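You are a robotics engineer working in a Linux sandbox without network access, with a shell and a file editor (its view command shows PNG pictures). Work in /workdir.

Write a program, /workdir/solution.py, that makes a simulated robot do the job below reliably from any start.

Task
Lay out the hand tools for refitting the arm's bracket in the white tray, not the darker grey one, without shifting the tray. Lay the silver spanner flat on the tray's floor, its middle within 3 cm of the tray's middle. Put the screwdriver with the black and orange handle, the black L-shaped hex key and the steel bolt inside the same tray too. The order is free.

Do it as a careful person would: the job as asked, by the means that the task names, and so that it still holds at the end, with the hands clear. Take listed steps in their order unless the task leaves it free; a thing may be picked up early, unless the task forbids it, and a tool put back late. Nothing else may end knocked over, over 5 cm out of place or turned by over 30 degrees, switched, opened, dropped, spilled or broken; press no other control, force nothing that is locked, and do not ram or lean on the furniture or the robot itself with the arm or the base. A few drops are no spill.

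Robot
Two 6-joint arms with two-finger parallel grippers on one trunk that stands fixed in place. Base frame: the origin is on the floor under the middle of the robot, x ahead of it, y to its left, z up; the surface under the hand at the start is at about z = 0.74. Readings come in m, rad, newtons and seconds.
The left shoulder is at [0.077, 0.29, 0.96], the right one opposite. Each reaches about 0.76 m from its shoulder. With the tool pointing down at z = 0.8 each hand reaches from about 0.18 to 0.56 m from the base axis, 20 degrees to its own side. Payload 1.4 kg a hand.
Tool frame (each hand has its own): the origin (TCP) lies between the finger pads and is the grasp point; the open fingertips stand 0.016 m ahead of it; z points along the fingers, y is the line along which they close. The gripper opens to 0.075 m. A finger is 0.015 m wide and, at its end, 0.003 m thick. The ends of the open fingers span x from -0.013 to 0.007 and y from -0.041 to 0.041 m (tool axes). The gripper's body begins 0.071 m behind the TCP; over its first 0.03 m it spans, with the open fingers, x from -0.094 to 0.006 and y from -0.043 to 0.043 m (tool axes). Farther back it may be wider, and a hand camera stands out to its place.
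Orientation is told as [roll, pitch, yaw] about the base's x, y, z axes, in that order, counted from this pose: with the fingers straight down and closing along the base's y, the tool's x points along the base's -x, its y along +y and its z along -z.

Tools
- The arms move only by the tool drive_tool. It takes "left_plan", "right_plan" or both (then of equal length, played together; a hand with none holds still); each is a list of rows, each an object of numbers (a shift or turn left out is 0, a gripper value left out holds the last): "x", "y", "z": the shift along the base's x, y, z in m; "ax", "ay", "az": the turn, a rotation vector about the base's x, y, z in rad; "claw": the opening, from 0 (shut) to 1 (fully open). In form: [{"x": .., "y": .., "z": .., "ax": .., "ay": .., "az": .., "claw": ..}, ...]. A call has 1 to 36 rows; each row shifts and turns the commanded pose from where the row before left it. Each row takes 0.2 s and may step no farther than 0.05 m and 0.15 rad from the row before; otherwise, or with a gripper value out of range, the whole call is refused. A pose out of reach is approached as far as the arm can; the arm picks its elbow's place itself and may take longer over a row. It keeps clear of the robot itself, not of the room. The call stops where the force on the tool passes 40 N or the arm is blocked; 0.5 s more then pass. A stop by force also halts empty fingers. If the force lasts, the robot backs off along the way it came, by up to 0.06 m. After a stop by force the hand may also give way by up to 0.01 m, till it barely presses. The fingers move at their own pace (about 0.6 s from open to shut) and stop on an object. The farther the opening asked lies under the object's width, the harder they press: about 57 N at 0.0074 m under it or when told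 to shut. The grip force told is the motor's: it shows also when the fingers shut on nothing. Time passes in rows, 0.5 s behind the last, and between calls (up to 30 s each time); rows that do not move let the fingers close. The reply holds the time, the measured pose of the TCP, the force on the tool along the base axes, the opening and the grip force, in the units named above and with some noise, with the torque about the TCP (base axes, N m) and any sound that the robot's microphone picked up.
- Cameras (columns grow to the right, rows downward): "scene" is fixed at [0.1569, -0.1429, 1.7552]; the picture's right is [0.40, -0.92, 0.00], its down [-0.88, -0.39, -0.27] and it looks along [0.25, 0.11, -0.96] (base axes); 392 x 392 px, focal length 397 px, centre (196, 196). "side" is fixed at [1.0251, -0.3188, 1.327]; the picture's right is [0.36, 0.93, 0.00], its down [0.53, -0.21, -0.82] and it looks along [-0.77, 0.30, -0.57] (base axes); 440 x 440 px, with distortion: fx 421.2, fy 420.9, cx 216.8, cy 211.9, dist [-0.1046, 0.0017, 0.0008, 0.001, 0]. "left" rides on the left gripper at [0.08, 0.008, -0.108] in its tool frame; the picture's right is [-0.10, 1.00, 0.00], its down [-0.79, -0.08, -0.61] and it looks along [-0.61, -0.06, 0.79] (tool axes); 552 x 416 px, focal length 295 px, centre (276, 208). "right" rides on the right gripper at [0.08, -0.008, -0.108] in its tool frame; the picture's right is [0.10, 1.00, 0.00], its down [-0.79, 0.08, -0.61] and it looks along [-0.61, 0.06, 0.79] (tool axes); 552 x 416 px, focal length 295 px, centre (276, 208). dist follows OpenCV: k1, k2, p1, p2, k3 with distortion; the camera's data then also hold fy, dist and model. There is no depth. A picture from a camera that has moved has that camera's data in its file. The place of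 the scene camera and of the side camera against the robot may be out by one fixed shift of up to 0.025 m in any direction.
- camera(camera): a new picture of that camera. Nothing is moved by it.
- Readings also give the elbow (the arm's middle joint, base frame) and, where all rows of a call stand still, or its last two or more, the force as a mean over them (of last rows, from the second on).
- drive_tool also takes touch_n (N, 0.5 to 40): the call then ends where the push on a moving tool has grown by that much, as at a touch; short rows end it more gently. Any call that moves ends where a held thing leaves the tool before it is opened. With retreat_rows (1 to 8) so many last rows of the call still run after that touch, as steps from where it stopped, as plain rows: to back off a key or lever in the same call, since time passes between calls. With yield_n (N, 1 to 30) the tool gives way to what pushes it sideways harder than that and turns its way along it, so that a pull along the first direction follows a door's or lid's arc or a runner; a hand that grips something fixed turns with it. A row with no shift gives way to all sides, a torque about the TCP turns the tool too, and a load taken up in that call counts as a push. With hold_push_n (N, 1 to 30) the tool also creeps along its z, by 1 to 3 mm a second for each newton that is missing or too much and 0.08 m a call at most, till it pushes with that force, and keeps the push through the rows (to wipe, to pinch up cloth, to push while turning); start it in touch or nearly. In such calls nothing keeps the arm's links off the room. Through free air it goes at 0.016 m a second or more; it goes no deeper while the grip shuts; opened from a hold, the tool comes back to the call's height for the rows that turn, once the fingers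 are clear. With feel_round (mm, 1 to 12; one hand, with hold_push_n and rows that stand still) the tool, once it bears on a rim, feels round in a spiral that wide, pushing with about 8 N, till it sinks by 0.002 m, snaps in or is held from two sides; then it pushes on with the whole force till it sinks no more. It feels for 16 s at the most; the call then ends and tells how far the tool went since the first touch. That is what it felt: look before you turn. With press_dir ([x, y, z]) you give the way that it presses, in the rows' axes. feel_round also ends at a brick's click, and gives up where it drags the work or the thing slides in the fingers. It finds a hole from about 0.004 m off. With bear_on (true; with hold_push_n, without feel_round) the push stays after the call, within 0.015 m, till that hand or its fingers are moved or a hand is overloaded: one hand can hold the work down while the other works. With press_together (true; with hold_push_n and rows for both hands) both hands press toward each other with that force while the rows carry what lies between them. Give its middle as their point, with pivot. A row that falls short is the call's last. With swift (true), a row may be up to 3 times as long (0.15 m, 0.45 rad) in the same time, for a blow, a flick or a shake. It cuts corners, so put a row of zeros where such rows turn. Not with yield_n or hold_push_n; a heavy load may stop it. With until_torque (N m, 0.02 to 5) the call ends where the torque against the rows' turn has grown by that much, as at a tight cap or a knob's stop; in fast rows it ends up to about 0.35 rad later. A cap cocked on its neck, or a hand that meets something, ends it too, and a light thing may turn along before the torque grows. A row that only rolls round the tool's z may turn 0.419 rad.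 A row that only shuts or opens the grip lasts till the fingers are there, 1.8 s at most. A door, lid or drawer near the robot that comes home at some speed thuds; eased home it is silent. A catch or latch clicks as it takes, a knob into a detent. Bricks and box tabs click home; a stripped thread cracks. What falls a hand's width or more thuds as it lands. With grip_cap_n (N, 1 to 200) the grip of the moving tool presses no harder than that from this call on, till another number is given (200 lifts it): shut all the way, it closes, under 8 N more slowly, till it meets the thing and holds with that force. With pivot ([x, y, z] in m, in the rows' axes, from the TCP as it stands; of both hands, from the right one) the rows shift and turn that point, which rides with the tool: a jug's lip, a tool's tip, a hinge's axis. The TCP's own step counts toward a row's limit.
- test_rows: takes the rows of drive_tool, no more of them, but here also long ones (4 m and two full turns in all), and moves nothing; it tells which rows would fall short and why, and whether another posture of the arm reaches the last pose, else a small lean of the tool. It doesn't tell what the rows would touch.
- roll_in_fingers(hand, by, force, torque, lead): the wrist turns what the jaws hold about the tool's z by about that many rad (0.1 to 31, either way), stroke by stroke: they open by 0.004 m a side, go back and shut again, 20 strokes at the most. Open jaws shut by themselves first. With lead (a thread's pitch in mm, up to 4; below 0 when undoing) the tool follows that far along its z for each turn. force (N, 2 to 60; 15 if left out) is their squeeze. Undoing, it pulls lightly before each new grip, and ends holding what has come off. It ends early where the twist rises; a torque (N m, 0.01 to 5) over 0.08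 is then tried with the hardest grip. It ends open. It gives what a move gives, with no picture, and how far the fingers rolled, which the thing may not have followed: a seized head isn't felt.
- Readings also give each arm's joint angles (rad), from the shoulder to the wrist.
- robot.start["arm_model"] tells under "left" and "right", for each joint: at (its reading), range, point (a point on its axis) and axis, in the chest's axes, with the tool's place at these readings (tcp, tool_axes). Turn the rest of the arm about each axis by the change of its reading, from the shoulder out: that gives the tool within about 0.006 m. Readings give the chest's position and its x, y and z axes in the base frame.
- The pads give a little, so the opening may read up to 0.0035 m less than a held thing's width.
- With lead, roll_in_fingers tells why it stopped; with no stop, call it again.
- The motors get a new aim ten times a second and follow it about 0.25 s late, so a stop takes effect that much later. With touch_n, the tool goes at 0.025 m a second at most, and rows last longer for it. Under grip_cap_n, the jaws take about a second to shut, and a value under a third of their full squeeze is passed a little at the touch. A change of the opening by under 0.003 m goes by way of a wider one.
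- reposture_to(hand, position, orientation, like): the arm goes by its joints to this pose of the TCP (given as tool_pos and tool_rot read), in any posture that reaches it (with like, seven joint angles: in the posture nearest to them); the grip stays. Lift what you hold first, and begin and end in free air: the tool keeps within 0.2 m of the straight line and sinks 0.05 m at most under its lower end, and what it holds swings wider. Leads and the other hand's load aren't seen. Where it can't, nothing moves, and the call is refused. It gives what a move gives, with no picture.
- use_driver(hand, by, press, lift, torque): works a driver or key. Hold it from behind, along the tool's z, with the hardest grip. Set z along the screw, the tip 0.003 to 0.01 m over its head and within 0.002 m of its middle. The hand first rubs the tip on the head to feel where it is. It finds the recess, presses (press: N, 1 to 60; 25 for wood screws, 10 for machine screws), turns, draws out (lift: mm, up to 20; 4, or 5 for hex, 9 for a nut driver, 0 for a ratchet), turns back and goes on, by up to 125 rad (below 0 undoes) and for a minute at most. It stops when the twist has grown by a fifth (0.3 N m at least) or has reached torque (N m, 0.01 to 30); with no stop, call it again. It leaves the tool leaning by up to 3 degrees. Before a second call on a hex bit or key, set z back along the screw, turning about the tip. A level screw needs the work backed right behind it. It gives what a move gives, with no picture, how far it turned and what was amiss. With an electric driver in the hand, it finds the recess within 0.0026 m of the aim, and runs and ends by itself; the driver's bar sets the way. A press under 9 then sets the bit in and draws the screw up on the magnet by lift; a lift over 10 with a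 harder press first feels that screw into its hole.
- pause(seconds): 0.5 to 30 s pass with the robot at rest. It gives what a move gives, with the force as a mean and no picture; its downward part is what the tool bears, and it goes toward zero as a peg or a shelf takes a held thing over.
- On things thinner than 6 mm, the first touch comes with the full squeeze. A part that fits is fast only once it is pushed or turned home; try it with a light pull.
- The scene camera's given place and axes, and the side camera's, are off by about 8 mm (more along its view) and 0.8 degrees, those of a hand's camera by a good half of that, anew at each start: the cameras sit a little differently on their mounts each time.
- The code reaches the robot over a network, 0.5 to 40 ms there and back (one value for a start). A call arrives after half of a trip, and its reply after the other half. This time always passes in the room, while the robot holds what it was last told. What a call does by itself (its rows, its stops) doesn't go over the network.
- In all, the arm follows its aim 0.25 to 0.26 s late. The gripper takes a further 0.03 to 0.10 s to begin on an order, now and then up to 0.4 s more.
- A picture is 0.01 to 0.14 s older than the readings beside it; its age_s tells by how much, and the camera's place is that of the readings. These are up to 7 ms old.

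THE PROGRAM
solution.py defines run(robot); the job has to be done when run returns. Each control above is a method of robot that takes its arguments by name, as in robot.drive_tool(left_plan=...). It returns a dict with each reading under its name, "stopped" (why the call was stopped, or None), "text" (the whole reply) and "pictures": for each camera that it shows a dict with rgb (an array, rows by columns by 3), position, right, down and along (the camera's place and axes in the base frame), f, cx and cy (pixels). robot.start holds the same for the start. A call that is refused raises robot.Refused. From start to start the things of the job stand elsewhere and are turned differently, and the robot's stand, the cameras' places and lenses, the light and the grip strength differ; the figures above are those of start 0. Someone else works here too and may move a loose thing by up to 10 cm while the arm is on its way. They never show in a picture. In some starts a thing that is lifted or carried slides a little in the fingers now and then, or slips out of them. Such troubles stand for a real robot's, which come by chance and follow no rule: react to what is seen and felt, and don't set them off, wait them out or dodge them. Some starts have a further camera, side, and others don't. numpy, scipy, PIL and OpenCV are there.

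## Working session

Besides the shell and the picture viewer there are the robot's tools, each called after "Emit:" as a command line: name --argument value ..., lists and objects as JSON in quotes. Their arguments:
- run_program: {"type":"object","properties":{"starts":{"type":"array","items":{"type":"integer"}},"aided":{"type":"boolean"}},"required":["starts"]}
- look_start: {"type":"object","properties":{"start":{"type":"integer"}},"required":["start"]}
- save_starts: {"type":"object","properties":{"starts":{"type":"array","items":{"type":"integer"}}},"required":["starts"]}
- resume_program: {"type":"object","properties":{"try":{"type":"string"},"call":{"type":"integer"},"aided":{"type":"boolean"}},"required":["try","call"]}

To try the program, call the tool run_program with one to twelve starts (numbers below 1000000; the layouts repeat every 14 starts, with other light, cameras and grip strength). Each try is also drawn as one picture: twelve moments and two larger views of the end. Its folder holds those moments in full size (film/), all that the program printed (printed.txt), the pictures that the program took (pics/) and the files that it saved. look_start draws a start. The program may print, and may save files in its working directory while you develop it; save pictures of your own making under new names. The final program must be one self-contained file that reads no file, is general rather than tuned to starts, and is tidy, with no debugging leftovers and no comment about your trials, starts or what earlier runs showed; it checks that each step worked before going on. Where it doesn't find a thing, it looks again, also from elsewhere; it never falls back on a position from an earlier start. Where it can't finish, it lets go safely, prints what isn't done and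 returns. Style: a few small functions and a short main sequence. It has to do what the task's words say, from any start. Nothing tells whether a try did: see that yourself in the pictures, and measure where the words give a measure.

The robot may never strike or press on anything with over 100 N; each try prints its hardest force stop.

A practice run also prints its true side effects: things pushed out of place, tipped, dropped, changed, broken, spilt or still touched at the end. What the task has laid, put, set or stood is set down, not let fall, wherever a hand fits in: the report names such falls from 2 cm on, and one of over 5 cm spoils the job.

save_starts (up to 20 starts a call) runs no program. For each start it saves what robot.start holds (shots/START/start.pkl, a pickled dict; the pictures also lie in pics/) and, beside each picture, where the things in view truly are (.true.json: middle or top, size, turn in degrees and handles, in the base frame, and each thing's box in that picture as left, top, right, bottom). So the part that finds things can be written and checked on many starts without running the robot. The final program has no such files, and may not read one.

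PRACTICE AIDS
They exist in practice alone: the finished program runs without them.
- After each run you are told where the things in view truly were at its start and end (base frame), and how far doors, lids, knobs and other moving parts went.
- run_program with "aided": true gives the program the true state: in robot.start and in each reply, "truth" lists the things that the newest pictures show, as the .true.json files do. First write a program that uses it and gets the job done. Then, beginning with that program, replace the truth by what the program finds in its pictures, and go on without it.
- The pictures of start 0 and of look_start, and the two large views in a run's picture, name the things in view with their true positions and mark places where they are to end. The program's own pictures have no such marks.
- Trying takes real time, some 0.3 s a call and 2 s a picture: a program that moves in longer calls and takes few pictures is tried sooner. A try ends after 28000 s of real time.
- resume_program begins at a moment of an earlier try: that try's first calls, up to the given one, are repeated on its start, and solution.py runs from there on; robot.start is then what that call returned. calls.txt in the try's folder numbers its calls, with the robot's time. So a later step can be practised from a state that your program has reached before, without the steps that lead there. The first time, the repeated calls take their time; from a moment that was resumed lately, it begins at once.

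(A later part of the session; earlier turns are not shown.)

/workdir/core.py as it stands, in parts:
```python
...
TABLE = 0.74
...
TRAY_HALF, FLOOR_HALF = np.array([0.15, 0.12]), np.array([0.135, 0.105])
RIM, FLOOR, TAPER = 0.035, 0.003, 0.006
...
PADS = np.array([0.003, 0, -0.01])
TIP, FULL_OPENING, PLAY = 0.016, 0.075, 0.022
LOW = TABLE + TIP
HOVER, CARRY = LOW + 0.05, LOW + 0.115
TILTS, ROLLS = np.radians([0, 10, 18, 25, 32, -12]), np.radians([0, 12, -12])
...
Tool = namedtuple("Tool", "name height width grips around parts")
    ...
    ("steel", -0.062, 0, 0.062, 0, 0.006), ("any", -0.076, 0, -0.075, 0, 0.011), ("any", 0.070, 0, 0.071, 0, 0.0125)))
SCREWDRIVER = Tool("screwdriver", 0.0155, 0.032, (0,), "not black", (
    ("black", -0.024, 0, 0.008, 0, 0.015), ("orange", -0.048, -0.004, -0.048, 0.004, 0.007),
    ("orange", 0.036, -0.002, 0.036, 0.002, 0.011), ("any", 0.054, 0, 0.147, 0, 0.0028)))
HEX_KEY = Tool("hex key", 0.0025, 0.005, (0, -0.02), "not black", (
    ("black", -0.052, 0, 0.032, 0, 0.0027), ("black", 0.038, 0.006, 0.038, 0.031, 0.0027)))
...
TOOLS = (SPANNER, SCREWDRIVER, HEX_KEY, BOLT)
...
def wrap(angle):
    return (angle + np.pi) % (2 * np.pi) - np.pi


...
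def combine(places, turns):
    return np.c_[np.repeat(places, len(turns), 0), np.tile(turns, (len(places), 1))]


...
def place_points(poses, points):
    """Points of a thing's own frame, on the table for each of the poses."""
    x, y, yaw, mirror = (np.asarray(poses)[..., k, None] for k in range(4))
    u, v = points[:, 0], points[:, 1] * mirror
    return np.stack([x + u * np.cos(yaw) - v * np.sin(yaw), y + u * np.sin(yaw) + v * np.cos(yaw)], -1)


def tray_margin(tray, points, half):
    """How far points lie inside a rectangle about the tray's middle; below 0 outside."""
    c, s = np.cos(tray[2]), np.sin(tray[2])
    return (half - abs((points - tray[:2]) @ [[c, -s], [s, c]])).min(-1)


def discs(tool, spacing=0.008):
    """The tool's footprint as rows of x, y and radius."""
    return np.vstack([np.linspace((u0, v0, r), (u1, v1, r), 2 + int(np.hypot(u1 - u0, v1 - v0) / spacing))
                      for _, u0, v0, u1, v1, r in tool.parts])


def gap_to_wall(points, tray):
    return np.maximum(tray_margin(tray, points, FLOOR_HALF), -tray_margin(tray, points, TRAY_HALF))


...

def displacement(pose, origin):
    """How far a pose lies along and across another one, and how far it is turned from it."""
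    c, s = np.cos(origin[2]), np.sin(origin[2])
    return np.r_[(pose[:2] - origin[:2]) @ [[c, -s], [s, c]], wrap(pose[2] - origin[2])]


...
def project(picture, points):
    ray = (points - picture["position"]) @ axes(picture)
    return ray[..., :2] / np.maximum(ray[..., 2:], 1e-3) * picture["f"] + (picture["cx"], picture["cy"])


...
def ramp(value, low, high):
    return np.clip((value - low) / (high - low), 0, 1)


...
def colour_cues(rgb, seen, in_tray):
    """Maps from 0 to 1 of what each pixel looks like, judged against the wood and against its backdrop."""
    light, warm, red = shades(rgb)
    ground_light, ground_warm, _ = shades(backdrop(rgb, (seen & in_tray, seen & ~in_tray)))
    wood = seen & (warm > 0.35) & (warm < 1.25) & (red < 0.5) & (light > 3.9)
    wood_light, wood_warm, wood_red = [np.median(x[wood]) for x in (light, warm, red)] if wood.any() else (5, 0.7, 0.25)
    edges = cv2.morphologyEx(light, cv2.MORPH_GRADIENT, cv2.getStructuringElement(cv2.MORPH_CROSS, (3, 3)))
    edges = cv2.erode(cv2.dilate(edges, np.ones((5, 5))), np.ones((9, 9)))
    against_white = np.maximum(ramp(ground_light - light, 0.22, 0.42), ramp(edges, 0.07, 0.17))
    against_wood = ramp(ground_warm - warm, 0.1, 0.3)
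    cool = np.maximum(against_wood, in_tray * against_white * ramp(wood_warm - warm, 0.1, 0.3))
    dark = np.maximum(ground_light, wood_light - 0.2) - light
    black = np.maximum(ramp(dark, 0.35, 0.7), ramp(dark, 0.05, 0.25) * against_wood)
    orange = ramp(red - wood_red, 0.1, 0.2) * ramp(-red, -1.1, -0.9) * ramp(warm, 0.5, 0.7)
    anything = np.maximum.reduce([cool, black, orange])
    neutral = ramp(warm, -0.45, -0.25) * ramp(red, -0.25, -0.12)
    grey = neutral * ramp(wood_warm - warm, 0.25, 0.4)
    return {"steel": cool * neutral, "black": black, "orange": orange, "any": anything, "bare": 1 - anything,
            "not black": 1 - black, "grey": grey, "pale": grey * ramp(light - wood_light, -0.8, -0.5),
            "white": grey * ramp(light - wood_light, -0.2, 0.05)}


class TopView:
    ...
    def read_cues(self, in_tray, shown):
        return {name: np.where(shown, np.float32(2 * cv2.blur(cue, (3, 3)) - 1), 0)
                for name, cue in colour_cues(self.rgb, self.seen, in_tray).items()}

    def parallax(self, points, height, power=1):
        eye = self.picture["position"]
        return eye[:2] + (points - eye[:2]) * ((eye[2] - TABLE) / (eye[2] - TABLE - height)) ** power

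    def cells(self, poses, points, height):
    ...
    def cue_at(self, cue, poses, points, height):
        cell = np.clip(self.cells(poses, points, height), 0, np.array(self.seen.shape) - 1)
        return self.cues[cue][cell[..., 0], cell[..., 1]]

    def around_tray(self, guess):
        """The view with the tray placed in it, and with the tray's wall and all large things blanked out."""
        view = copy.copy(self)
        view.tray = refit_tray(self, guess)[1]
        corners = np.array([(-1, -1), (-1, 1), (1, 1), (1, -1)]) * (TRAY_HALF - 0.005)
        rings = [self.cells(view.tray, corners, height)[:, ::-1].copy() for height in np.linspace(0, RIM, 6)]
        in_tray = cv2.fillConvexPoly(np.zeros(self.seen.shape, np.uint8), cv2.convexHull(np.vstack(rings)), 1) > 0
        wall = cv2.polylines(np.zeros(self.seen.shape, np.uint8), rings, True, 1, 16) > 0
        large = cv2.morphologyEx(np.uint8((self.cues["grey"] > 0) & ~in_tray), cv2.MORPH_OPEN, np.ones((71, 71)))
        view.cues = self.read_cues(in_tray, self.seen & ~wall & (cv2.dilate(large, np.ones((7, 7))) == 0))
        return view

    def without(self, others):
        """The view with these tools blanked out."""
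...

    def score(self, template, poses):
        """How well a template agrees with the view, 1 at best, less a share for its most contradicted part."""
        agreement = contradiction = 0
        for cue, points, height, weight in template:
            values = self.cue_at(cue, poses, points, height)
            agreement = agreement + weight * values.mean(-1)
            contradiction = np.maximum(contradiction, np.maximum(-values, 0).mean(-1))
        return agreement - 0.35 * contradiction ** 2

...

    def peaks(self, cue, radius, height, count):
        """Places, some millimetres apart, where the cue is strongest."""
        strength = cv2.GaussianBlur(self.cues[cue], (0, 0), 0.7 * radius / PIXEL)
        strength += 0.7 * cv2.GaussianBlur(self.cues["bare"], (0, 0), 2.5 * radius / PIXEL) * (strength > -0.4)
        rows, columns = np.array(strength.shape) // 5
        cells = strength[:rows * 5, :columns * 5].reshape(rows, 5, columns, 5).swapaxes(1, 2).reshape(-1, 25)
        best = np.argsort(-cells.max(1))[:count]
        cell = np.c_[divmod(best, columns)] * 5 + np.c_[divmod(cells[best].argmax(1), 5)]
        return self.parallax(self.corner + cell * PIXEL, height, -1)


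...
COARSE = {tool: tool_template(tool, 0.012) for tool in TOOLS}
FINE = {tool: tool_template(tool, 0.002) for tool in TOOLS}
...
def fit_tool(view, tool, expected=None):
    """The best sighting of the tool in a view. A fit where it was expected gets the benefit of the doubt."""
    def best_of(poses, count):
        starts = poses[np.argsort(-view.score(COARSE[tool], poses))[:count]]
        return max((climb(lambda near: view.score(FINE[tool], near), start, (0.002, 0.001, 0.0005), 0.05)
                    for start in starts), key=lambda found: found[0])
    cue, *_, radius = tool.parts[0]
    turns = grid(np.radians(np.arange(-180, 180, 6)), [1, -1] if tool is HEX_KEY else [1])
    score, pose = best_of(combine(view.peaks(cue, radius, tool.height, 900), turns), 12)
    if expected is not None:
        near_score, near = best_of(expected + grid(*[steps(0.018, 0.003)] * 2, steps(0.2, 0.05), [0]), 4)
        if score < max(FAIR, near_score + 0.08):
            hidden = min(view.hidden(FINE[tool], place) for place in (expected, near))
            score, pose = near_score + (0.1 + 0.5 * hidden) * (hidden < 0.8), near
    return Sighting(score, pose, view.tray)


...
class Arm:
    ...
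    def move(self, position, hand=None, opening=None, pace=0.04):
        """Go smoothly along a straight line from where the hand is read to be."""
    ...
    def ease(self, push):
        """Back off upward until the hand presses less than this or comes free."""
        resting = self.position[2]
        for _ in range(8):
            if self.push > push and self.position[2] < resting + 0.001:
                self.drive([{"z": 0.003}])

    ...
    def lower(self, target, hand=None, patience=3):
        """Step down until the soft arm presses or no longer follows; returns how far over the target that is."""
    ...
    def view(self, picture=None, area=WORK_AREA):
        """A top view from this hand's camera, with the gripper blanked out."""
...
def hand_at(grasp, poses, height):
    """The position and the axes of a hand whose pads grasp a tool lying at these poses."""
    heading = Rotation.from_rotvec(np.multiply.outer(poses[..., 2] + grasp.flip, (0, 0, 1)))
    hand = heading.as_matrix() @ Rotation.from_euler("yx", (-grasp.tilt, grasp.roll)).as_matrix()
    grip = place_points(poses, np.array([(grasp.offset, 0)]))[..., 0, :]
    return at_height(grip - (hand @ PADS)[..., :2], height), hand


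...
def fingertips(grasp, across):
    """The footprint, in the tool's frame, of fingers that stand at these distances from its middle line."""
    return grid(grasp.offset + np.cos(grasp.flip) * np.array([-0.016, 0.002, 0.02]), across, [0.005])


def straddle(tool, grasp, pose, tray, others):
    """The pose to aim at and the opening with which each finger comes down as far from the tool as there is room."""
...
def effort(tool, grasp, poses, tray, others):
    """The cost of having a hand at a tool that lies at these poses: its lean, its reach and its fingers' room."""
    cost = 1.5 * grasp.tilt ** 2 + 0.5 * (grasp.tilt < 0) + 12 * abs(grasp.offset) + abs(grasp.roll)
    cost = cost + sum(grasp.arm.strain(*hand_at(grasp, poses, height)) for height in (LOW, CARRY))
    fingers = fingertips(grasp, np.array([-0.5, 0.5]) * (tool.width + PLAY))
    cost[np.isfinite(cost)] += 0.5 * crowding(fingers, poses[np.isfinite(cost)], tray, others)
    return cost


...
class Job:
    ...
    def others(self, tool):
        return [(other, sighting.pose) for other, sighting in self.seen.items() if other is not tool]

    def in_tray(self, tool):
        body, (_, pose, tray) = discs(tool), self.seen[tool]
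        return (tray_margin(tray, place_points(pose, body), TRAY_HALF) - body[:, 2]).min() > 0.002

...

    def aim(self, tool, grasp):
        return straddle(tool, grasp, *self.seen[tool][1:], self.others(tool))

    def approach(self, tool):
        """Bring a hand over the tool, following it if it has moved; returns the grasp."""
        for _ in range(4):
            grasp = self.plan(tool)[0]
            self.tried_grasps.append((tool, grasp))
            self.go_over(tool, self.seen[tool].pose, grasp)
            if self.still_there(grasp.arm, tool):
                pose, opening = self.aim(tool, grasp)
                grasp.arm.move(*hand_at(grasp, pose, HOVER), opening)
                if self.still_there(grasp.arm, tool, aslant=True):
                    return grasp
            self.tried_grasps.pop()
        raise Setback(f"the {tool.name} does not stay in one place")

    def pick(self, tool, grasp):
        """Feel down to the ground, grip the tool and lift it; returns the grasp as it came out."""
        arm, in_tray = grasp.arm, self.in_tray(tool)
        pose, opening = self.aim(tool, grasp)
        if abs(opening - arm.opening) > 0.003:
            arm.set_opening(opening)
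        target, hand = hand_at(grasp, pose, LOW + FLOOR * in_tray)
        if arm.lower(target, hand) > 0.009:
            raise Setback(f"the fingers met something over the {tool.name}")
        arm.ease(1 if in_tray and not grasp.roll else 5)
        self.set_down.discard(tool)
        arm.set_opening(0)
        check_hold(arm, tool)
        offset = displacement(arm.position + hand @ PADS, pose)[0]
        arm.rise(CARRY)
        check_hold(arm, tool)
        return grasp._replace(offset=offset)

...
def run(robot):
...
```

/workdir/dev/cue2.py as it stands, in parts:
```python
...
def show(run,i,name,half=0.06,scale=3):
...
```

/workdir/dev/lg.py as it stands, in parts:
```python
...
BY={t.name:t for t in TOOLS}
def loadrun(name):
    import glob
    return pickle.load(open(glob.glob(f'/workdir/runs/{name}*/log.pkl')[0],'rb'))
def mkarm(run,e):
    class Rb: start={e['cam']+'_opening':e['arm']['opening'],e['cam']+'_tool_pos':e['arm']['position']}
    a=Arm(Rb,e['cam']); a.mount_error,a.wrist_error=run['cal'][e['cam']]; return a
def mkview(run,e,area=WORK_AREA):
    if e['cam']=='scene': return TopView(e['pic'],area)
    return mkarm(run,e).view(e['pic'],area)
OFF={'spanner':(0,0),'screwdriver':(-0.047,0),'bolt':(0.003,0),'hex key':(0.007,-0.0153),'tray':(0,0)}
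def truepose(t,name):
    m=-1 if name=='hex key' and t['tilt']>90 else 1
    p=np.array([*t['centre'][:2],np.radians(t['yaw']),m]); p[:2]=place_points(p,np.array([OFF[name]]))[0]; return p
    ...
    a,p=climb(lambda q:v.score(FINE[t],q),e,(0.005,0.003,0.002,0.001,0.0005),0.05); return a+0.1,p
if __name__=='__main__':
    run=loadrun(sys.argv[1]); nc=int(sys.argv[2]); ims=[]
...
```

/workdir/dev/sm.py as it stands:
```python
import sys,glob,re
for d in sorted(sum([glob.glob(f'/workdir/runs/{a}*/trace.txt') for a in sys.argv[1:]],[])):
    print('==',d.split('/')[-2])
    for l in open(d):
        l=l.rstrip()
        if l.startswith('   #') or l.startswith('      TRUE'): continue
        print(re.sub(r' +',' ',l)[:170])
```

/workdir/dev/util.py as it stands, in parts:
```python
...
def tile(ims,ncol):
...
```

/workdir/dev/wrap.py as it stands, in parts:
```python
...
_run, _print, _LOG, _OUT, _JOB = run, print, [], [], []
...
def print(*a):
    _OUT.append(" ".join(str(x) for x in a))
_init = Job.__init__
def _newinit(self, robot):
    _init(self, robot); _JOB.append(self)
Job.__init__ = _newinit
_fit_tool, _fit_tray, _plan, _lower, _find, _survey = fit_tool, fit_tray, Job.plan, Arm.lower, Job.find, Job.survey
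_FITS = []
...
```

```bash
cd /workdir; python3 dev/sm.py 017_start4 | grep -v "^find\|^tray" | cut -c1-70 | head -48; grep -n "stopped in row" runs/01[0-7]*/trace.txt | grep "   #" | sed -E 's/runs.(.*).trace.txt:[0-9]+: +(#[0-9]+) t[0-9.]+ ([a-z]+) ([0-9]+) (\[[^]]*\]).*-> (\[[^]]*\]).*stopped in row ([0-9]+).{13}(.{40}).*/\1 \2 rows \4 \5 at \6 row \7 \8/' | cut -c1-150
```

```text
== 017_start4
plan bolt right -0.005 [ 0. 32. 0.] -12.0 [ 0.6346 -0.0985 0.8727 1. ]
look bolt 0.9 [0.3286 0.0059 0.7778 1. ] tray [ 0.5864 -0.0599 -1.508 
look bolt 0.86 [0.3336 0.0114 0.7678 1. ] tray [ 0.5914 -0.0629 -1.494
down 0.0018
held bolt right -0.007 [ 0. 32. 0.] -12.0 [ 0.6346 -0.0985 0.8727 1. ]
INJECT drop bolt row 9 of 17
Looking again: the bolt is not in the fingers.
plan bolt right -0.005 [180. 32. 0.] 0.0 [ 0.5846 -0.1126 2.9671 1. ]
look bolt 0.95 [ 0.5509 -0.0861 2.7874 1. ] tray [ 0.5905 -0.054 -1.49
look bolt 0.92 [ 0.5539 -0.0901 2.7674 1. ] tray [ 0.5945 -0.061 -1.50
down 0.0022
held bolt right -0.004 [180. 32. 0.] 0.0 [ 0.5738 -0.1034 2.7925 1. ]
landed 0.0031
look bolt 0.97 [ 0.5733 -0.1049 2.8325 1. ] tray [ 0.5935 -0.056 -1.50
plan hex key right 0 [0. 0. 0.] 12.0 [ 0.5372 -0.1465 -1.0472 1. ]
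look hex key 1.01 [ 0.3612 -0.236 -0.9072 1. ] tray [ 0.5935 -0.062 -1
look hex key 0.15 [ 0.3617 -0.26 -1.2372 1. ] tray [ 0.5925 -0.061 -1.
Looking again: the hex key is not where it was expected.
plan hex key right 0 [ 0. 10. 0.] 12.0 [ 0.5384 -0.146 -1.0472 1. ]
look hex key 1.0 [ 0.4111 -0.3215 -0.7778 1. ] tray [ 0.5923 -0.0611 -
look hex key 0.99 [ 0.4111 -0.321 -0.7778 1. ] tray [ 0.5923 -0.0611 -
down -0.001
held hex key right 0.0 [ 0. 10. 0.] 12.0 [ 0.5384 -0.146 -1.0472 1. ]
INJECT drop hex key row 8 of 11
Looking again: the hex key is not in the fingers.
look hex key 0.9 [ 0.6087 -0.0949 -1.9844 -1. ] tray [ 0.5897 -0.056 -
plan hex key right 0 [180. 32. -12.] -12.0 [ 0.608 -0.1499 -2.7925 -1.
look hex key 0.87 [ 0.6088 -0.0923 -2.0144 -1. ] tray [ 0.5907 -0.055 
look hex key 0.95 [ 0.6083 -0.0933 -2.0144 -1. ] tray [ 0.5867 -0.056 
down 0.0041
held hex key right -0.001 [180. 32. -12.] -12.0 [ 0.608 -0.1499 -2.618
landed 0.0042
look hex key 1.05 [ 0.605 -0.1509 -2.608 -1. ] tray [ 0.5907 -0.056 -1
plan spanner right 0 [ 0. 32. 0.] 12.0 [ 0.5907 -0.061 -0.3491 1. ]
look spanner 0.91 [ 0.6116 -0.4474 0. 1. ] tray [ 0.5887 -0.054 -1.488
look spanner 0.79 [ 0.6031 -0.4449 -0.01 1. ] tray [ 0.5907 -0.061 -1.
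down 0.0009
held spanner right 0.003 [ 0. 32. 0.] 12.0 [ 0.5907 -0.061 -0.3491 1. 
INJECT drop spanner row 11 of 20
Looking again: the spanner is not in the fingers.
look spanner 0.88 [ 0.5873 -0.2409 -0.1747 1. ] tray [ 0.6009 -0.0569 
plan spanner right 0 [ 0. 25. 0.] 12.0 [ 0.5909 -0.0609 -0.3491 1. ]
look spanner 0.88 [ 0.5875 -0.2404 -0.1847 1. ] tray [ 0.6019 -0.0559 
look spanner 0.76 [ 0.592 -0.2424 -0.1947 1. ] tray [ 0.5949 -0.0579 -
down 0.0002
held spanner right 0.001 [ 0. 25. 0.] 12.0 [ 0.5909 -0.0609 -0.3491 1.
landed 0.0056
010_start2 #175 rows 1 [0.0, 0.0, 0.0092] at [0.2537, 0.1547, 0.8182] row 1  the held thing left the tool; the comma
010_start2 #207 rows 1 [0.0, 0.0, 0.0076] at [0.2636, 0.1817, 0.8194] row 1  the held thing left the tool; the comma
010_start2 #237 rows 1 [0.0, 0.0, 0.0078] at [0.2632, 0.1977, 0.819] row 1  the held thing left the tool; the comma
010_start3 #93 rows 16 [0.0774, -0.2752, -0.0021] at [0.4607, 0.158, 0.8348] row 11  the held thing left the tool; the comma
010_start3 #209 rows 1 [0.0, 0.0, 0.0161] at [0.4088, 0.2139, 0.8122] row 1  the held thing left the tool; the comma
012_start12 #50 rows 17 [0.1805, 0.2529, -0.0009] at [0.5094, -0.0951, 0.8317] row 12 : the held thing left the tool; the comm
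012_start12 #256 rows 1 [0.0, 0.0, 0.0092] at [0.3252, 0.1979, 0.8193] row 1  the held thing left the tool; the comma
012_start8 #87 rows 16 [0.1318, -0.189, 0.0004] at [0.4336, 0.0724, 0.8311] row 12  the held thing left the tool; the comma
012_start8 #165 rows 1 [0.0, 0.0, 0.0078] at [0.3222, -0.2076, 0.8249] row 1 : the held thing left the tool; the comm
014_start0 #51 rows 1 [0.0, 0.0, 0.0117] at [0.4429, -0.3378, 0.8158] row 1 : the held thing left the tool; the comm
014_start3 #180 rows 2 [0.0, 0.0, 0.0173] at [0.4067, 0.2167, 0.8119] row 2  the held thing left the tool; the comma
015_start9 #46 rows 1 [0.0, 0.0, 0.0118] at [0.417, -0.2555, 0.8148] row 1 : the held thing left the tool; the comm
015_start9 #171 rows 2 [0.0, 0.0, 0.0204] at [0.4629, 0.2476, 0.8057] row 1  the held thing left the tool; the comma
015_start9 #263 rows 2 [0.0, 0.0, 0.0174] at [0.3026, -0.0591, 0.8091] row 1 : the held thing left the tool; the comm
015_start9 #420 rows 14 [0.1111, -0.2352, 0.0] at [0.4567, -0.0718, 0.8315] row 14  the held thing left the tool; the comma
```

```bash
cd /workdir/dev && cat > last.py <<'EOF'
# for each run: the raw hand picture of the last survey that looks most directly at a named thing
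from lg import *
ims=[]
for a in sys.argv[1:]:
    r,name=a.split(':'); run=loadrun(r); T={}
    for e in run['log']: T.update(e['truth'])
    c=np.array(T[name]['centre']); L=run['log'][-16:]
    def d(e):
        px=project(e['pic'],c); return np.linalg.norm(px-(276,130))+300*np.linalg.norm(e['pic']['position']-c)
    e=min(L,key=d); im=e['pic']['rgb'][:300,40:520,::-1].copy(); i=len(run['log'])-16+[id(x) for x in L].index(id(e))
    cv2.putText(im,f'{r} {i} tilt {T[name]["tilt"]}',(3,15),0,.5,(255,0,0),2); ims.append(im)
cv2.imwrite('m1.png',tile(ims,2))
EOF
python3 last.py 017_start1:screwdriver 017_start3:screwdriver 017_start4:screwdriver 017_start5:spanner
```

```text
(no output)
```

View /workdir/dev/m1.png

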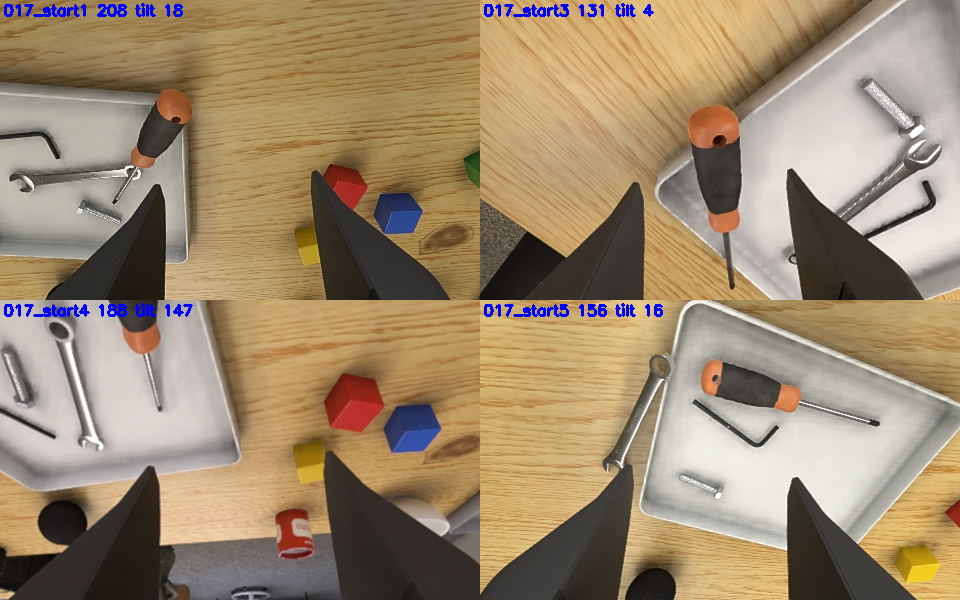

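```bash
cd /workdir && awk '/^plan hex key right 0 \[180/{f=1} f' runs/017_start4/trace.txt | grep -n "TRUE hex\|^down\|^landed\|^held\|INJECT\|op 0.00.* [0-9][0-9]\.[0-9]" | tr -s ' ' | cut -c1-135 | awk 'NR<=8 || (NR>20 && NR<60 && /TRUE|landed|held|INJ/)' | head -40; tail -5 runs/017_start4/printed.txt | cut -c1-400; ls runs/017_start4
```

```text
16:down 0.0041
17: #219 t326.6 r 1 [0, 0, 0] {} 0.0 -> [0.6073, -0.0987, 0.7635] [-0.213, -0.565, 1.202] F [-2.9, -1.0, 3.9] op 0.0037 53.7 
18: TRUE hex key [0.603, -0.086, 0.75] yaw -114.0 tilt 168 [0.744, 0.756]
19: #220 t328.6 r 7 [0.0, 0.0, 0.1075] {} -> [0.5984, -0.1023, 0.8443] [-0.169, -0.532, 1.18] F [-3.5, -0.1, -2.5] op 0.0037 53.9 
20: TRUE hex key [0.593, -0.089, 0.83] yaw -114.0 tilt 166 [0.821, 0.838]
22: #221 t329.5 r 2 [0.0, 0.0, 0.0267] {} -> [0.6011, -0.1017, 0.8737] [-0.176, -0.539, 1.183] F [-4.5, -0.7, -3.0] op 0.0037 54.4 
23: TRUE hex key [0.596, -0.088, 0.859] yaw -114.0 tilt 166 [0.851, 0.867]
24:held hex key right -0.001 [180. 32. -12.] -12.0 [ 0.608 -0.1499 -2.618 -1. ]
37: TRUE hex key [0.605, -0.138, 0.82] yaw -149.0 tilt 167 [0.813, 0.826]
39: TRUE hex key [0.606, -0.137, 0.809] yaw -149.0 tilt 167 [0.802, 0.815]
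41: TRUE hex key [0.604, -0.138, 0.797] yaw -149.0 tilt 167 [0.79, 0.804]
43: TRUE hex key [0.604, -0.138, 0.786] yaw -149.0 tilt 167 [0.779, 0.793]
45: TRUE hex key [0.604, -0.138, 0.774] yaw -149.0 tilt 167 [0.768, 0.781]
47: TRUE hex key [0.602, -0.139, 0.76] yaw -148.0 tilt 167 [0.753, 0.767]
49: TRUE hex key [0.605, -0.138, 0.757] yaw -148.0 tilt 167 [0.75, 0.763]
51: TRUE hex key [0.606, -0.138, 0.755] yaw -148.0 tilt 167 [0.749, 0.762]
53: TRUE hex key [0.605, -0.138, 0.752] yaw -149.0 tilt 167 [0.746, 0.759]
55: TRUE hex key [0.605, -0.138, 0.75] yaw -149.0 tilt 167 [0.744, 0.757]
58: TRUE hex key [0.608, -0.137, 0.75] yaw -149.0 tilt 167 [0.744, 0.757]
59:landed 0.0042
66: TRUE hex key [0.606, -0.138, 0.75] yaw -149.0 tilt 166 [0.744, 0.757]
68: TRUE hex key [0.603, -0.138, 0.751] yaw -149.0 tilt 166 [0.744, 0.758]
70: TRUE hex key [0.602, -0.137, 0.746] yaw -149.0 tilt 180 [0.744, 0.749]
102:held spanner right 0.003 [ 0. 32. 0.] 12.0 [ 0.5907 -0.061 -0.3491 1. ]
103:INJECT drop spanner row 11 of 20
158:held spanner right 0.001 [ 0. 25. 0.] 12.0 [ 0.5909 -0.0609 -0.3491 1. ]
190:landed 0.0056
['bolt is not in the fingers.', 'hex key is not where it was expected.', 'hex key is not in the fingers.', 'spanner is not in the fingers.', 'screwdriver is not in the fingers.', 'Not done: screwdriver.']
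calls.txt
film
film.png
log.pkl
pics
printed.txt
solution.py
trace.txt
```

```bash
cd /workdir && for s in 1 3 4 5; do echo == $s; awk '/INJECT drop (bolt|hex)/{print; n=$3; f=1; next} f&&/TRUE/&&$2==n&&!g{print;g=1} f&&/\{\} 0.0 ->/{print} f&&/^down/{print} f&&/^landed/{print;f=0;g=0}' runs/017_start$s/trace.txt | tr -s ' ' | sed -E 's/t[0-9.]+ [lr] 1 \[0, 0, 0\] \{\} 0.0 -> //; s/F \[[^]]*\]//' | cut -c1-100; done; sed -n '225,262p' runs/017_start4/calls.txt | cut -c1-110 | awk 'NR%6==1'
```

```text
== 1
INJECT drop bolt row 7 of 16
 TRUE bolt [0.369, -0.012, 0.747] yaw 73.0 tilt 60 [0.733, 0.762]
down 0.0371
down 0.0033
 #134 [0.3586, -0.0086, 0.76] [0.021, -0.473, 1.269]  op 0.0083 52.2 
landed 0.005
INJECT drop hex key row 6 of 15
 TRUE hex key [0.38, -0.179, 0.767] yaw 76.0 tilt 154 [0.743, 0.79]
down 0.0011
 #292 [0.3549, -0.2885, 0.7581] [0.032, -0.338, -0.028]  op 0.0122 52.5 
down 0.0026
 #369 [0.4589, -0.1554, 0.759] [0.024, -0.026, 0.388]  op 0.0178 51.5 
landed 0.0026
== 3
INJECT drop bolt row 4 of 9
 TRUE bolt [0.441, 0.153, 0.747] yaw 68.0 tilt 60 [0.733, 0.762]
down 0.0002
 #98 [0.4465, 0.172, 0.7566] [0.0, -0.442, -1.889]  op 0.0082 56.1 
landed 0.0035
INJECT drop hex key row 11 of 16
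 TRUE hex key [0.468, -0.112, 0.746] yaw 89.0 tilt 0 [0.744, 0.749]
down 0.0027
 #196 [0.4862, -0.0995, 0.7627] [-0.07, -0.553, 1.656]  op 0.0047 55.8 
landed 0.0054
== 4
INJECT drop bolt row 9 of 17
 TRUE bolt [0.548, -0.089, 0.749] yaw 159.0 tilt 172 [0.737, 0.762]
down 0.0022
 #94 [0.5455, -0.0881, 0.7623] [0.021, -0.543, -0.427]  op 0.0083 53.5 
landed 0.0031
INJECT drop hex key row 8 of 11
 TRUE hex key [0.599, -0.085, 0.746] yaw -115.0 tilt 180 [0.744, 0.749]
down 0.0041
 #219 [0.6073, -0.0987, 0.7635] [-0.213, -0.565, 1.202]  op 0.0037 53.7 
landed 0.0042
== 5
INJECT drop bolt row 8 of 16
 TRUE bolt [0.386, -0.024, 0.751] yaw -101.0 tilt 60 [0.737, 0.766]
down 0.001
 #91 [0.3847, -0.0464, 0.7611] [0.011, -0.122, 1.352]  op 0.0087 50.4 
landed 0.0012
INJECT drop hex key row 8 of 17
 TRUE hex key [0.428, -0.109, 0.746] yaw 43.0 tilt 0 [0.744, 0.749]
down 0.0006
 #191 [0.442, -0.1169, 0.7601] [-0.014, -0.134, 0.728]  op 0.0049 50.0 
landed 0.0009
225 333.8 s drive_tool
231 338.2 s drive_tool
237 342.6 s drive_tool
243 347.0 s drive_tool
249 352.9 s drive_tool
255 361.5 s drive_tool
261 365.9 s drive_tool
```

```bash
cd /workdir && grep -n "^   #24[0-9]\|^   #25[0-3]" runs/017_start4/trace.txt | tr -s ' ' | cut -c1-150 | tail -9; printf 'def run(robot):\n    robot.pause(seconds=1)\n' > solution.py
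```

```text
303: #243 t347.0 r 1 [0, 0, 0.003] {} -> [0.6053, -0.1504, 0.7638] [-0.211, -0.574, 0.595] F [0.8, 0.0, -0.6] op 0.0037 53.9 
304: #244 t347.7 r 1 [0, 0, 0.003] {} -> [0.6053, -0.1507, 0.7639] [-0.211, -0.572, 0.595] F [0.0, -0.4, -0.5] op 0.0037 54.8 
305: #245 t348.5 r 1 [0, 0, 0.003] {} -> [0.6031, -0.1507, 0.764] [-0.208, -0.564, 0.594] F [2.0, -0.6, -1.8] op 0.0037 53.7 
307: #246 t349.2 r 1 [0, 0, 0.003] {} -> [0.6008, -0.152, 0.7648] [-0.204, -0.554, 0.592] F [3.7, 0.6, -2.1] op 0.0037 53.4 
309: #247 t350.1 r 1 [0, 0, 0] {} 0.2626666666666667 -> [0.5991, -0.1521, 0.7638] [-0.202, -0.55, 0.592] F [5.9, 2.0, -1.2] op 0.0199 0.1 
311: #248 t351.8 r 5 [0.0, 0.0, 0.0672] {} -> [0.5958, -0.1544, 0.8251] [-0.195, -0.529, 0.583] F [-5.1, -1.0, -2.7] op 0.0199 0.1 
312: #249 t352.9 r 3 [-0.0498, -0.0079, 0.0179] {} 1.0 -> [0.5481, -0.1622, 0.8475] [-0.195, -0.318, 0.54] F [-2.0, -1.8, -2.8] op 0.0749 0.1 
313: #251 picture 44 right
316: #252 t358.8 r 11 [-0.006, -0.2803, -0.0094] {} 1.0 -> [0.545, -0.4419, 0.8474] [0.021, -0.45, -0.073] F [-6.1, 2.2, 0.6] op 0.0749 0.1 
```

Emit:
resume_program --try "017_start4" --call 253 --aided true

```text
start 4: the program ran to its end; ended at 361 s after 1 calls; force stops 0; side effects: hex key was dropped, not set down; hex key was let fall 9 cm into its place; picture: runs/018_start4/film.png
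truly, at the start (base frame, m): spanner middle [0.614, -0.445, 0.744], turned 0.0 degrees; white tray top [0.592, -0.059, 0.743], turned -85.0 degrees; cross screwdriver middle [0.439, 0.166, 0.755], turned -21.0 degrees; white tray middle [0.592, -0.059, 0.757], turned -85.0 degrees; hex key middle [0.367, -0.222, 0.742], turned -52.0 degrees; bolt middle [0.329, -0.001, 0.749], turned 46.0 degrees; yellow pole clamp middle [0.259, -0.6, 0.618], slid to -0.0 (shut -0.547, open 0.514); clamp thumb screw middle [0.25, -0.63, 0.617], turned to 0.0 degrees (shut 0.0, open 180.0)
truly, at the end (base frame, m): spanner middle [0.614, -0.445, 0.744], turned 0.0 degrees; white tray top [0.593, -0.059, 0.743], turned -85.0 degrees; cross screwdriver middle [0.439, 0.166, 0.755], turned -21.0 degrees; white tray middle [0.593, -0.059, 0.757], turned -85.0 degrees; hex key middle [0.602, -0.137, 0.746], turned -149.0 degrees; bolt middle [0.565, -0.105, 0.749], turned 159.0 degrees; small cup middle [0.639, -0.538, 0.78], turned -110.0 degrees; foam windscreen middle [0.82, -0.217, 0.777], turned -26.0 degrees; microphone middle [0.874, -0.245, 0.768], turned -26.0 degrees; yellow pole clamp middle [0.259, -0.6, 0.618], slid to -0.0 (shut -0.547, open 0.514); green wooden block middle [0.62, 0.4, 0.76], turned -59.0 degrees; red wooden block middle [0.63, 0.22, 0.76], turned -110.0 degrees
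truly, parts that move: yellow pole clamp slides from -547 (shut) to 514 (open) mm: -0 at the start, -0 to -0 on the way, -0 at the end; clamp thumb screw turns from 0 (shut) to 180 (open) degrees: 0 at the start, 0 to 0 on the way, 0 at the end
```

```bash
cd /workdir && cat > /tmp/e.py <<'EOF'
s = open('/workdir/dev/wrap.py').read()
s = s.replace("_init(self, robot); _JOB.append(self)", "_init(self, robot); _JOB.append(self)\n    for t in TOOLS:\n        if _ONLY and t.name not in _ONLY: self.tries[t] = 99")
open('/workdir/dev/wrap.py', 'w').write(s)
EOF
python3 /tmp/e.py; cat > build.sh <<'EOF'
#!/bin/sh
# dev build: ./build.sh ['"bolt","hex key"' (names to drop on purpose)] ['"hex key"' (only these tools)]
cd /workdir; { cat core.py dev/wrap.py; echo "_INJECT, _ONLY = [$1], [$2]"; } > solution.py; python3 -c "import solution"
EOF
./build.sh '' '"hex key"'
```

```text
(no output)
```

Emit:
resume_program --try "017_start4" --call 253 --aided true

```text
start 4: the program ran to its end; ended at 483 s after 104 calls; force stops 0; side effects: none; picture: runs/019_start4/film.png
truly, at the start (base frame, m): spanner middle [0.614, -0.445, 0.744], turned 0.0 degrees; white tray top [0.592, -0.059, 0.743], turned -85.0 degrees; cross screwdriver middle [0.439, 0.166, 0.755], turned -21.0 degrees; white tray middle [0.592, -0.059, 0.757], turned -85.0 degrees; hex key middle [0.367, -0.222, 0.742], turned -52.0 degrees; bolt middle [0.329, -0.001, 0.749], turned 46.0 degrees; yellow pole clamp middle [0.259, -0.6, 0.618], slid to -0.0 (shut -0.547, open 0.514); clamp thumb screw middle [0.25, -0.63, 0.617], turned to 0.0 degrees (shut 0.0, open 180.0)
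truly, at the end (base frame, m): spanner middle [0.614, -0.445, 0.744], turned 0.0 degrees; white tray top [0.594, -0.059, 0.743], turned -85.0 degrees; cross screwdriver middle [0.439, 0.166, 0.755], turned -21.0 degrees; white tray middle [0.594, -0.059, 0.757], turned -85.0 degrees; hex key middle [0.559, -0.028, 0.746], turned -150.0 degrees; bolt middle [0.567, -0.105, 0.749], turned 159.0 degrees; green wooden block middle [0.62, 0.4, 0.76], turned -59.0 degrees; yellow pole clamp middle [0.259, -0.6, 0.618], slid to -0.0 (shut -0.547, open 0.514); red wooden block middle [0.63, 0.22, 0.76], turned -110.0 degrees; yellow corn tub middle [0.63, 0.52, 0.768], turned -60.0 degrees
truly, parts that move: yellow pole clamp slides from -547 (shut) to 514 (open) mm: -0 at the start, -0 to -0 on the way, -0 at the end; clamp thumb screw turns from 0 (shut) to 180 (open) degrees: 0 at the start, 0 to 0 on the way, 0 at the end
['Not done: spanner, screwdriver, bolt.']
```

```bash
cd /workdir && grep "^plan\|^down\|^held\|^landed\|{} 0.0 ->\|^Looking" runs/019_start4/trace.txt | tr -s ' ' | cut -c1-150; grep "TRUE hex" runs/019_start4/trace.txt | tr -s ' ' | sed -n '1,4p;$p'
```

```text
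plan hex key right 0 [180. 32. 0.] 0.0 [ 0.5591 -0.0425 -2.618 -1. ]
down 0.0015
 #47 t429.7 r 1 [0, 0, 0] {} 0.0 -> [0.6019, -0.1508, 0.7609] [0.04, -0.574, 0.492] F [-2.8, -1.1, 1.2] op 0.0046 54.2 
held hex key right -0.004 [180. 32. 0.] 0.0 [ 0.5591 -0.0425 -2.618 -1. ]
landed 0.0026
 TRUE hex key [0.602, -0.137, 0.746] yaw -149.0 tilt 180 [0.744, 0.749]
 TRUE hex key [0.604, -0.136, 0.746] yaw -148.0 tilt 180 [0.744, 0.749]
 TRUE hex key [0.603, -0.134, 0.747] yaw -148.0 tilt 180 [0.744, 0.749]
 TRUE hex key [0.591, -0.138, 0.83] yaw -148.0 tilt 177 [0.824, 0.835]
 TRUE hex key [0.559, -0.028, 0.747] yaw -150.0 tilt 180 [0.744, 0.75]
```

```bash
cd /workdir && cp core.py dev/core_v6.py && cat > /tmp/e.py <<'EOF'
s = open('/workdir/core.py').read()
def rep(a, b):
    global s
    assert s.count(a) == 1, (s.count(a), a)
    s = s.replace(a, b)
def between(a, b, new):
    global s
    i = s.index(a); j = s.index(b, i)
    s = s[:i] + new + s[j:]
rep('''def displacement(pose, origin):''', '''def propped(tool, poses, tray):
    """How much the tray's rim raises a tool that lies across it: at the tool's origin, and per metre along it."""
    body = discs(tool, 0.005)
    on_rim = abs(tray_margin(tray, place_points(poses, body), TRAY_HALF) - 0.002) < 0.003
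    supports = []
    for x in (-body[:, 0], body[:, 0]):
        props = on_rim & (x > 0)
        k = np.where(props.any(-1), np.where(props, x, np.inf).argmin(-1), x.argmax())
        supports.append((body[k, 0], props.any(-1) * (RIM + body[k, 2] - tool.height)))
    (back, back_height), (front, front_height) = supports
    slope = (front_height - back_height) / (front - back)
    return back_height - slope * back, slope


def displacement(pose, origin):''')
rep('''    return {"steel": cool * neutral, "black": black, "orange": orange, "any": anything, "bare": 1 - anything,
            "not black": 1 - black, "grey": grey, "pale": grey * ramp(light - wood_light, -0.8, -0.5),
            "white": grey * ramp(light - wood_light, -0.2, 0.05)}
''', '''    return {"steel": cool * neutral, "black": black, "orange": orange, "any": anything, "bare": 1 - anything,
            "not black": 1 - black, "jet": ramp(wood_light - light, 0.55, 0.85), "grey": grey,
            "pale": grey * ramp(light - wood_light, -0.8, -0.5), "white": grey * ramp(light - wood_light, -0.2, 0.05)}
''')
rep('''        return eye[:2] + (points - eye[:2]) * ((eye[2] - TABLE) / (eye[2] - TABLE - height)) ** power
''', '''        scale = (eye[2] - TABLE) / (eye[2] - TABLE - np.expand_dims(height, -1))
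        return eye[:2] + (points - eye[:2]) * scale ** power
''')
rep('''        """The view with the tray placed in it, and with the tray's wall and all large things blanked out."""''',
    '''        """The view with the tray placed in it. Large things are blanked out; on the wall only strong colours count."""''')
rep('''        view.cues = self.read_cues(in_tray, self.seen & ~wall & (cv2.dilate(large, np.ones((7, 7))) == 0))
''', '''        view.cues = self.read_cues(in_tray, self.seen & ~wall & (cv2.dilate(large, np.ones((7, 7))) == 0))
        for name, strong in (("black", self.cues["jet"]), ("not black", -self.cues["jet"]), ("orange", self.cues["orange"])):
            view.cues[name][wall] = strong[wall] * (name == "orange" or strong[wall] > 0)
''')
between("    def score(self, template, poses):", "    def peaks(", '''    def samples(self, tool, template, poses):
        """The weight of each group of a template's points, and the cues that the view shows there."""
        raised, slope = (np.expand_dims(x, -1) for x in propped(tool, poses, self.tray))
        for cue, points, height, weight in template[tool]:
            yield weight, self.cue_at(cue, poses, points, height + np.minimum(raised + slope * points[:, 0], 2 * RIM))

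    def score(self, tool, template, poses):
        """How well a template agrees with the view, 1 at best, less a share for its most contradicted part."""
        agreement = contradiction = 0
        for weight, values in self.samples(tool, template, poses):
            agreement = agreement + weight * values.mean(-1)
            contradiction = np.maximum(contradiction, np.maximum(-values, 0).mean(-1))
        return agreement - 0.35 * contradiction ** 2

    def hidden(self, tool, pose):
        """The share of a tool's template that the view doesn't show."""
        return sum(weight * (values == 0).mean() for weight, values in self.samples(tool, FINE, pose))

''')
rep("view.score(COARSE[tool], poses)", "view.score(tool, COARSE, poses)")
rep("view.score(FINE[tool], near)", "view.score(tool, FINE, near)")
rep("view.hidden(FINE[tool], place)", "view.hidden(tool, place)")
rep('''    score, pose = best_of(combine(view.peaks(cue, radius, tool.height, 900), turns), 12)
''', '''    flat, raised = (view.peaks(cue, radius, tool.height + lift, 700) for lift in (0, 0.7 * RIM))
    score, pose = best_of(combine(np.r_[flat, raised[gap_to_wall(raised, view.tray) < 0.07]], turns), 12)
''')
rep('Tool("screwdriver", 0.0155, 0.032, (0,),', 'Tool("screwdriver", 0.0155, 0.032, (0, -0.022, 0.018),')
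rep('Tool("hex key", 0.0025, 0.005, (0, -0.02),', 'Tool("hex key", 0.0025, 0.005, (0, -0.02, -0.038, 0.016),')
rep("fingers = fingertips(grasp, np.array([-0.5, 0.5]) * (tool.width + PLAY))", "fingers = fingertips(grasp, np.array([-0.5, 0, 0.5]) * (tool.width + PLAY))")
between("    def aim(self, tool, grasp):", "    def approach(", '''    def aim(self, tool, grasp):
        """The hand's position and axes with the fingertips level with the tool's underside, and its opening."""
        _, pose, tray = self.seen[tool]
        raised, slope = propped(tool, pose, tray)
        middle, opening = straddle(tool, grasp, pose, tray, self.others(tool))
        return *hand_at(grasp, middle, LOW + FLOOR * self.in_tray(tool) + raised + slope * grasp.offset), opening

''')
rep('''                pose, opening = self.aim(tool, grasp)
                grasp.arm.move(*hand_at(grasp, pose, HOVER), opening)
''', '''                target, hand, opening = self.aim(tool, grasp)
                grasp.arm.move(target + (0, 0, HOVER), hand, opening)
''')
rep("HOVER, CARRY = LOW + 0.05, LOW + 0.115", "HOVER, CARRY = 0.05, LOW + 0.115")
rep('''        arm, in_tray = grasp.arm, self.in_tray(tool)
        pose, opening = self.aim(tool, grasp)
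''', '''        arm, (target, hand, opening) = grasp.arm, self.aim(tool, grasp)
''')
rep('''        target, hand = hand_at(grasp, pose, LOW + FLOOR * in_tray)
        if arm.lower(target, hand) > 0.009:''', '''        if arm.lower(target, hand) > max(0.009, 0.85 * tool.height):''')
rep("arm.ease(1 if in_tray and not grasp.roll else 5)", "arm.ease(5 if grasp.roll or target[2] <= LOW else 1)")
rep("offset = displacement(arm.position + hand @ PADS, pose)[0]", "offset = displacement(arm.position + hand @ PADS, self.seen[tool].pose)[0]")
open('/workdir/core.py', 'w').write(s)
EOF
python3 /tmp/e.py && ./build.sh && cd dev && cat > lean.py <<'EOF'
# global fits for a named tool in the last N pictures of runs: RUN:name:N[:end]
from lg import *
from multiprocessing import Pool
def one(a):
    r,name,n,*end=a.split(':'); run=loadrun(r); T={}; out=[]; end=int(end[0]) if end else len(run['log'])
    for e in run['log'][:end]: T.update(e['truth'])
    P={m:truepose(T[m],m) for m in OFF}; tr=P['tray']*(1,1,1,0)+(0,0,0,1); t=BY[name]
    for i in range(end-int(n),end):
        e=run['log'][i]; t0=time.process_time(); w=mkview(run,e).around_tray(tr).without([(BY[m],P[m]) for m in BY if m!=name and list(BY).index(m)<list(BY).index(name)])
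        s,p,_=fit_tool(w,t); d=displacement(p,P[name])*(1000,1000,57)
        if s>.3: out.append('%d:%.2f/h%.1f(%+.0f,%+.0f,%+.0f)z%.0f'%(i,s,w.hidden(t,p),*d,1000*propped(t,p,w.tray)[0]))
    return a+' true z%.0f '%(1000*(T[name]['centre'][2]-TABLE-t.height))+' '.join(out)+' cpu %.1f'%(time.process_time()-t0)
if __name__=='__main__':
    cv2.setNumThreads(1)
    with Pool(2) as p: print('\n'.join(p.map(one,sys.argv[1:],1)))
EOF
OMP_NUM_THREADS=1 python3 lean.py 017_start1:screwdriver:16 017_start3:screwdriver:16 017_start4:screwdriver:16 017_start5:spanner:16
```

```text
017_start1:screwdriver:16 true z19 203:0.31/h0.7(-6,-6,+4)z30 204:0.57/h0.3(+3,+2,-2)z20 206:0.45/h0.5(+13,-8,+43)z0 208:0.67/h0.2(+22,-1,-2)z0 209:0.50/h0.4(+8,+8,-1)z20 210:0.58/h0.2(+12,-1,+2)z20 217:0.33/h0.3(+161,+404,+129)z0 cpu 1.3
017_start3:screwdriver:16 true z32 124:0.74/h0.1(-11,+0,-1)z33 127:0.49/h0.4(+1,-8,-1)z32 128:0.77/h0.1(-2,-2,+0)z32 129:0.44/h0.2(+5,+27,+172)z0 130:0.48/h0.4(+0,-0,-3)z25 131:0.83/h0.1(+2,+1,-1)z32 132:0.50/h0.4(-13,-1,-2)z33 133:0.73/h0.1(-11,+1,-1)z33 136:0.49/h0.3(-0,-8,-3)z32 137:0.77/h0.1(-3,-2,+0)z32 138:0.46/h0.2(-16,-7,+178)z34 139:0.49/h0.4(+6,+14,-10)z7 cpu 1.3
017_start4:screwdriver:16 true z16 177:0.44/h0.5(+13,+21,-22)z0 179:0.53/h0.4(-1,-24,+6)z31 180:0.33/h0.6(+175,+188,-95)z7 181:0.42/h0.6(+21,+2,+5)z0 182:0.45/h0.3(-0,+7,+7)z30 183:0.36/h0.5(+2,-1,-79)z0 184:0.59/h0.3(+2,+2,-1)z31 188:0.51/h0.3(+6,-1,+3)z31 189:0.41/h0.2(+82,+209,-12)z0 cpu 1.3
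017_start5:spanner:16 true z18 155:0.51/h0.2(-298,+14,+118)z0 156:0.47/h0.3(-2,-3,-4)z20 157:0.49/h0.2(+2,+4,-3)z0 158:0.40/h0.6(-146,+41,-76)z36 159:0.44/h0.2(+2,-0,-2)z20 160:0.43/h0.2(+281,+99,-20)z0 161:0.34/h0.5(+84,+678,-57)z0 162:0.35/h0.4(-131,+204,-72)z0 166:0.47/h0.3(+33,+59,-89)z29 168:0.35/h0.5(+93,+701,-56)z0 169:0.40/h0.5(+70,+745,-71)z0 cpu 1.1
```

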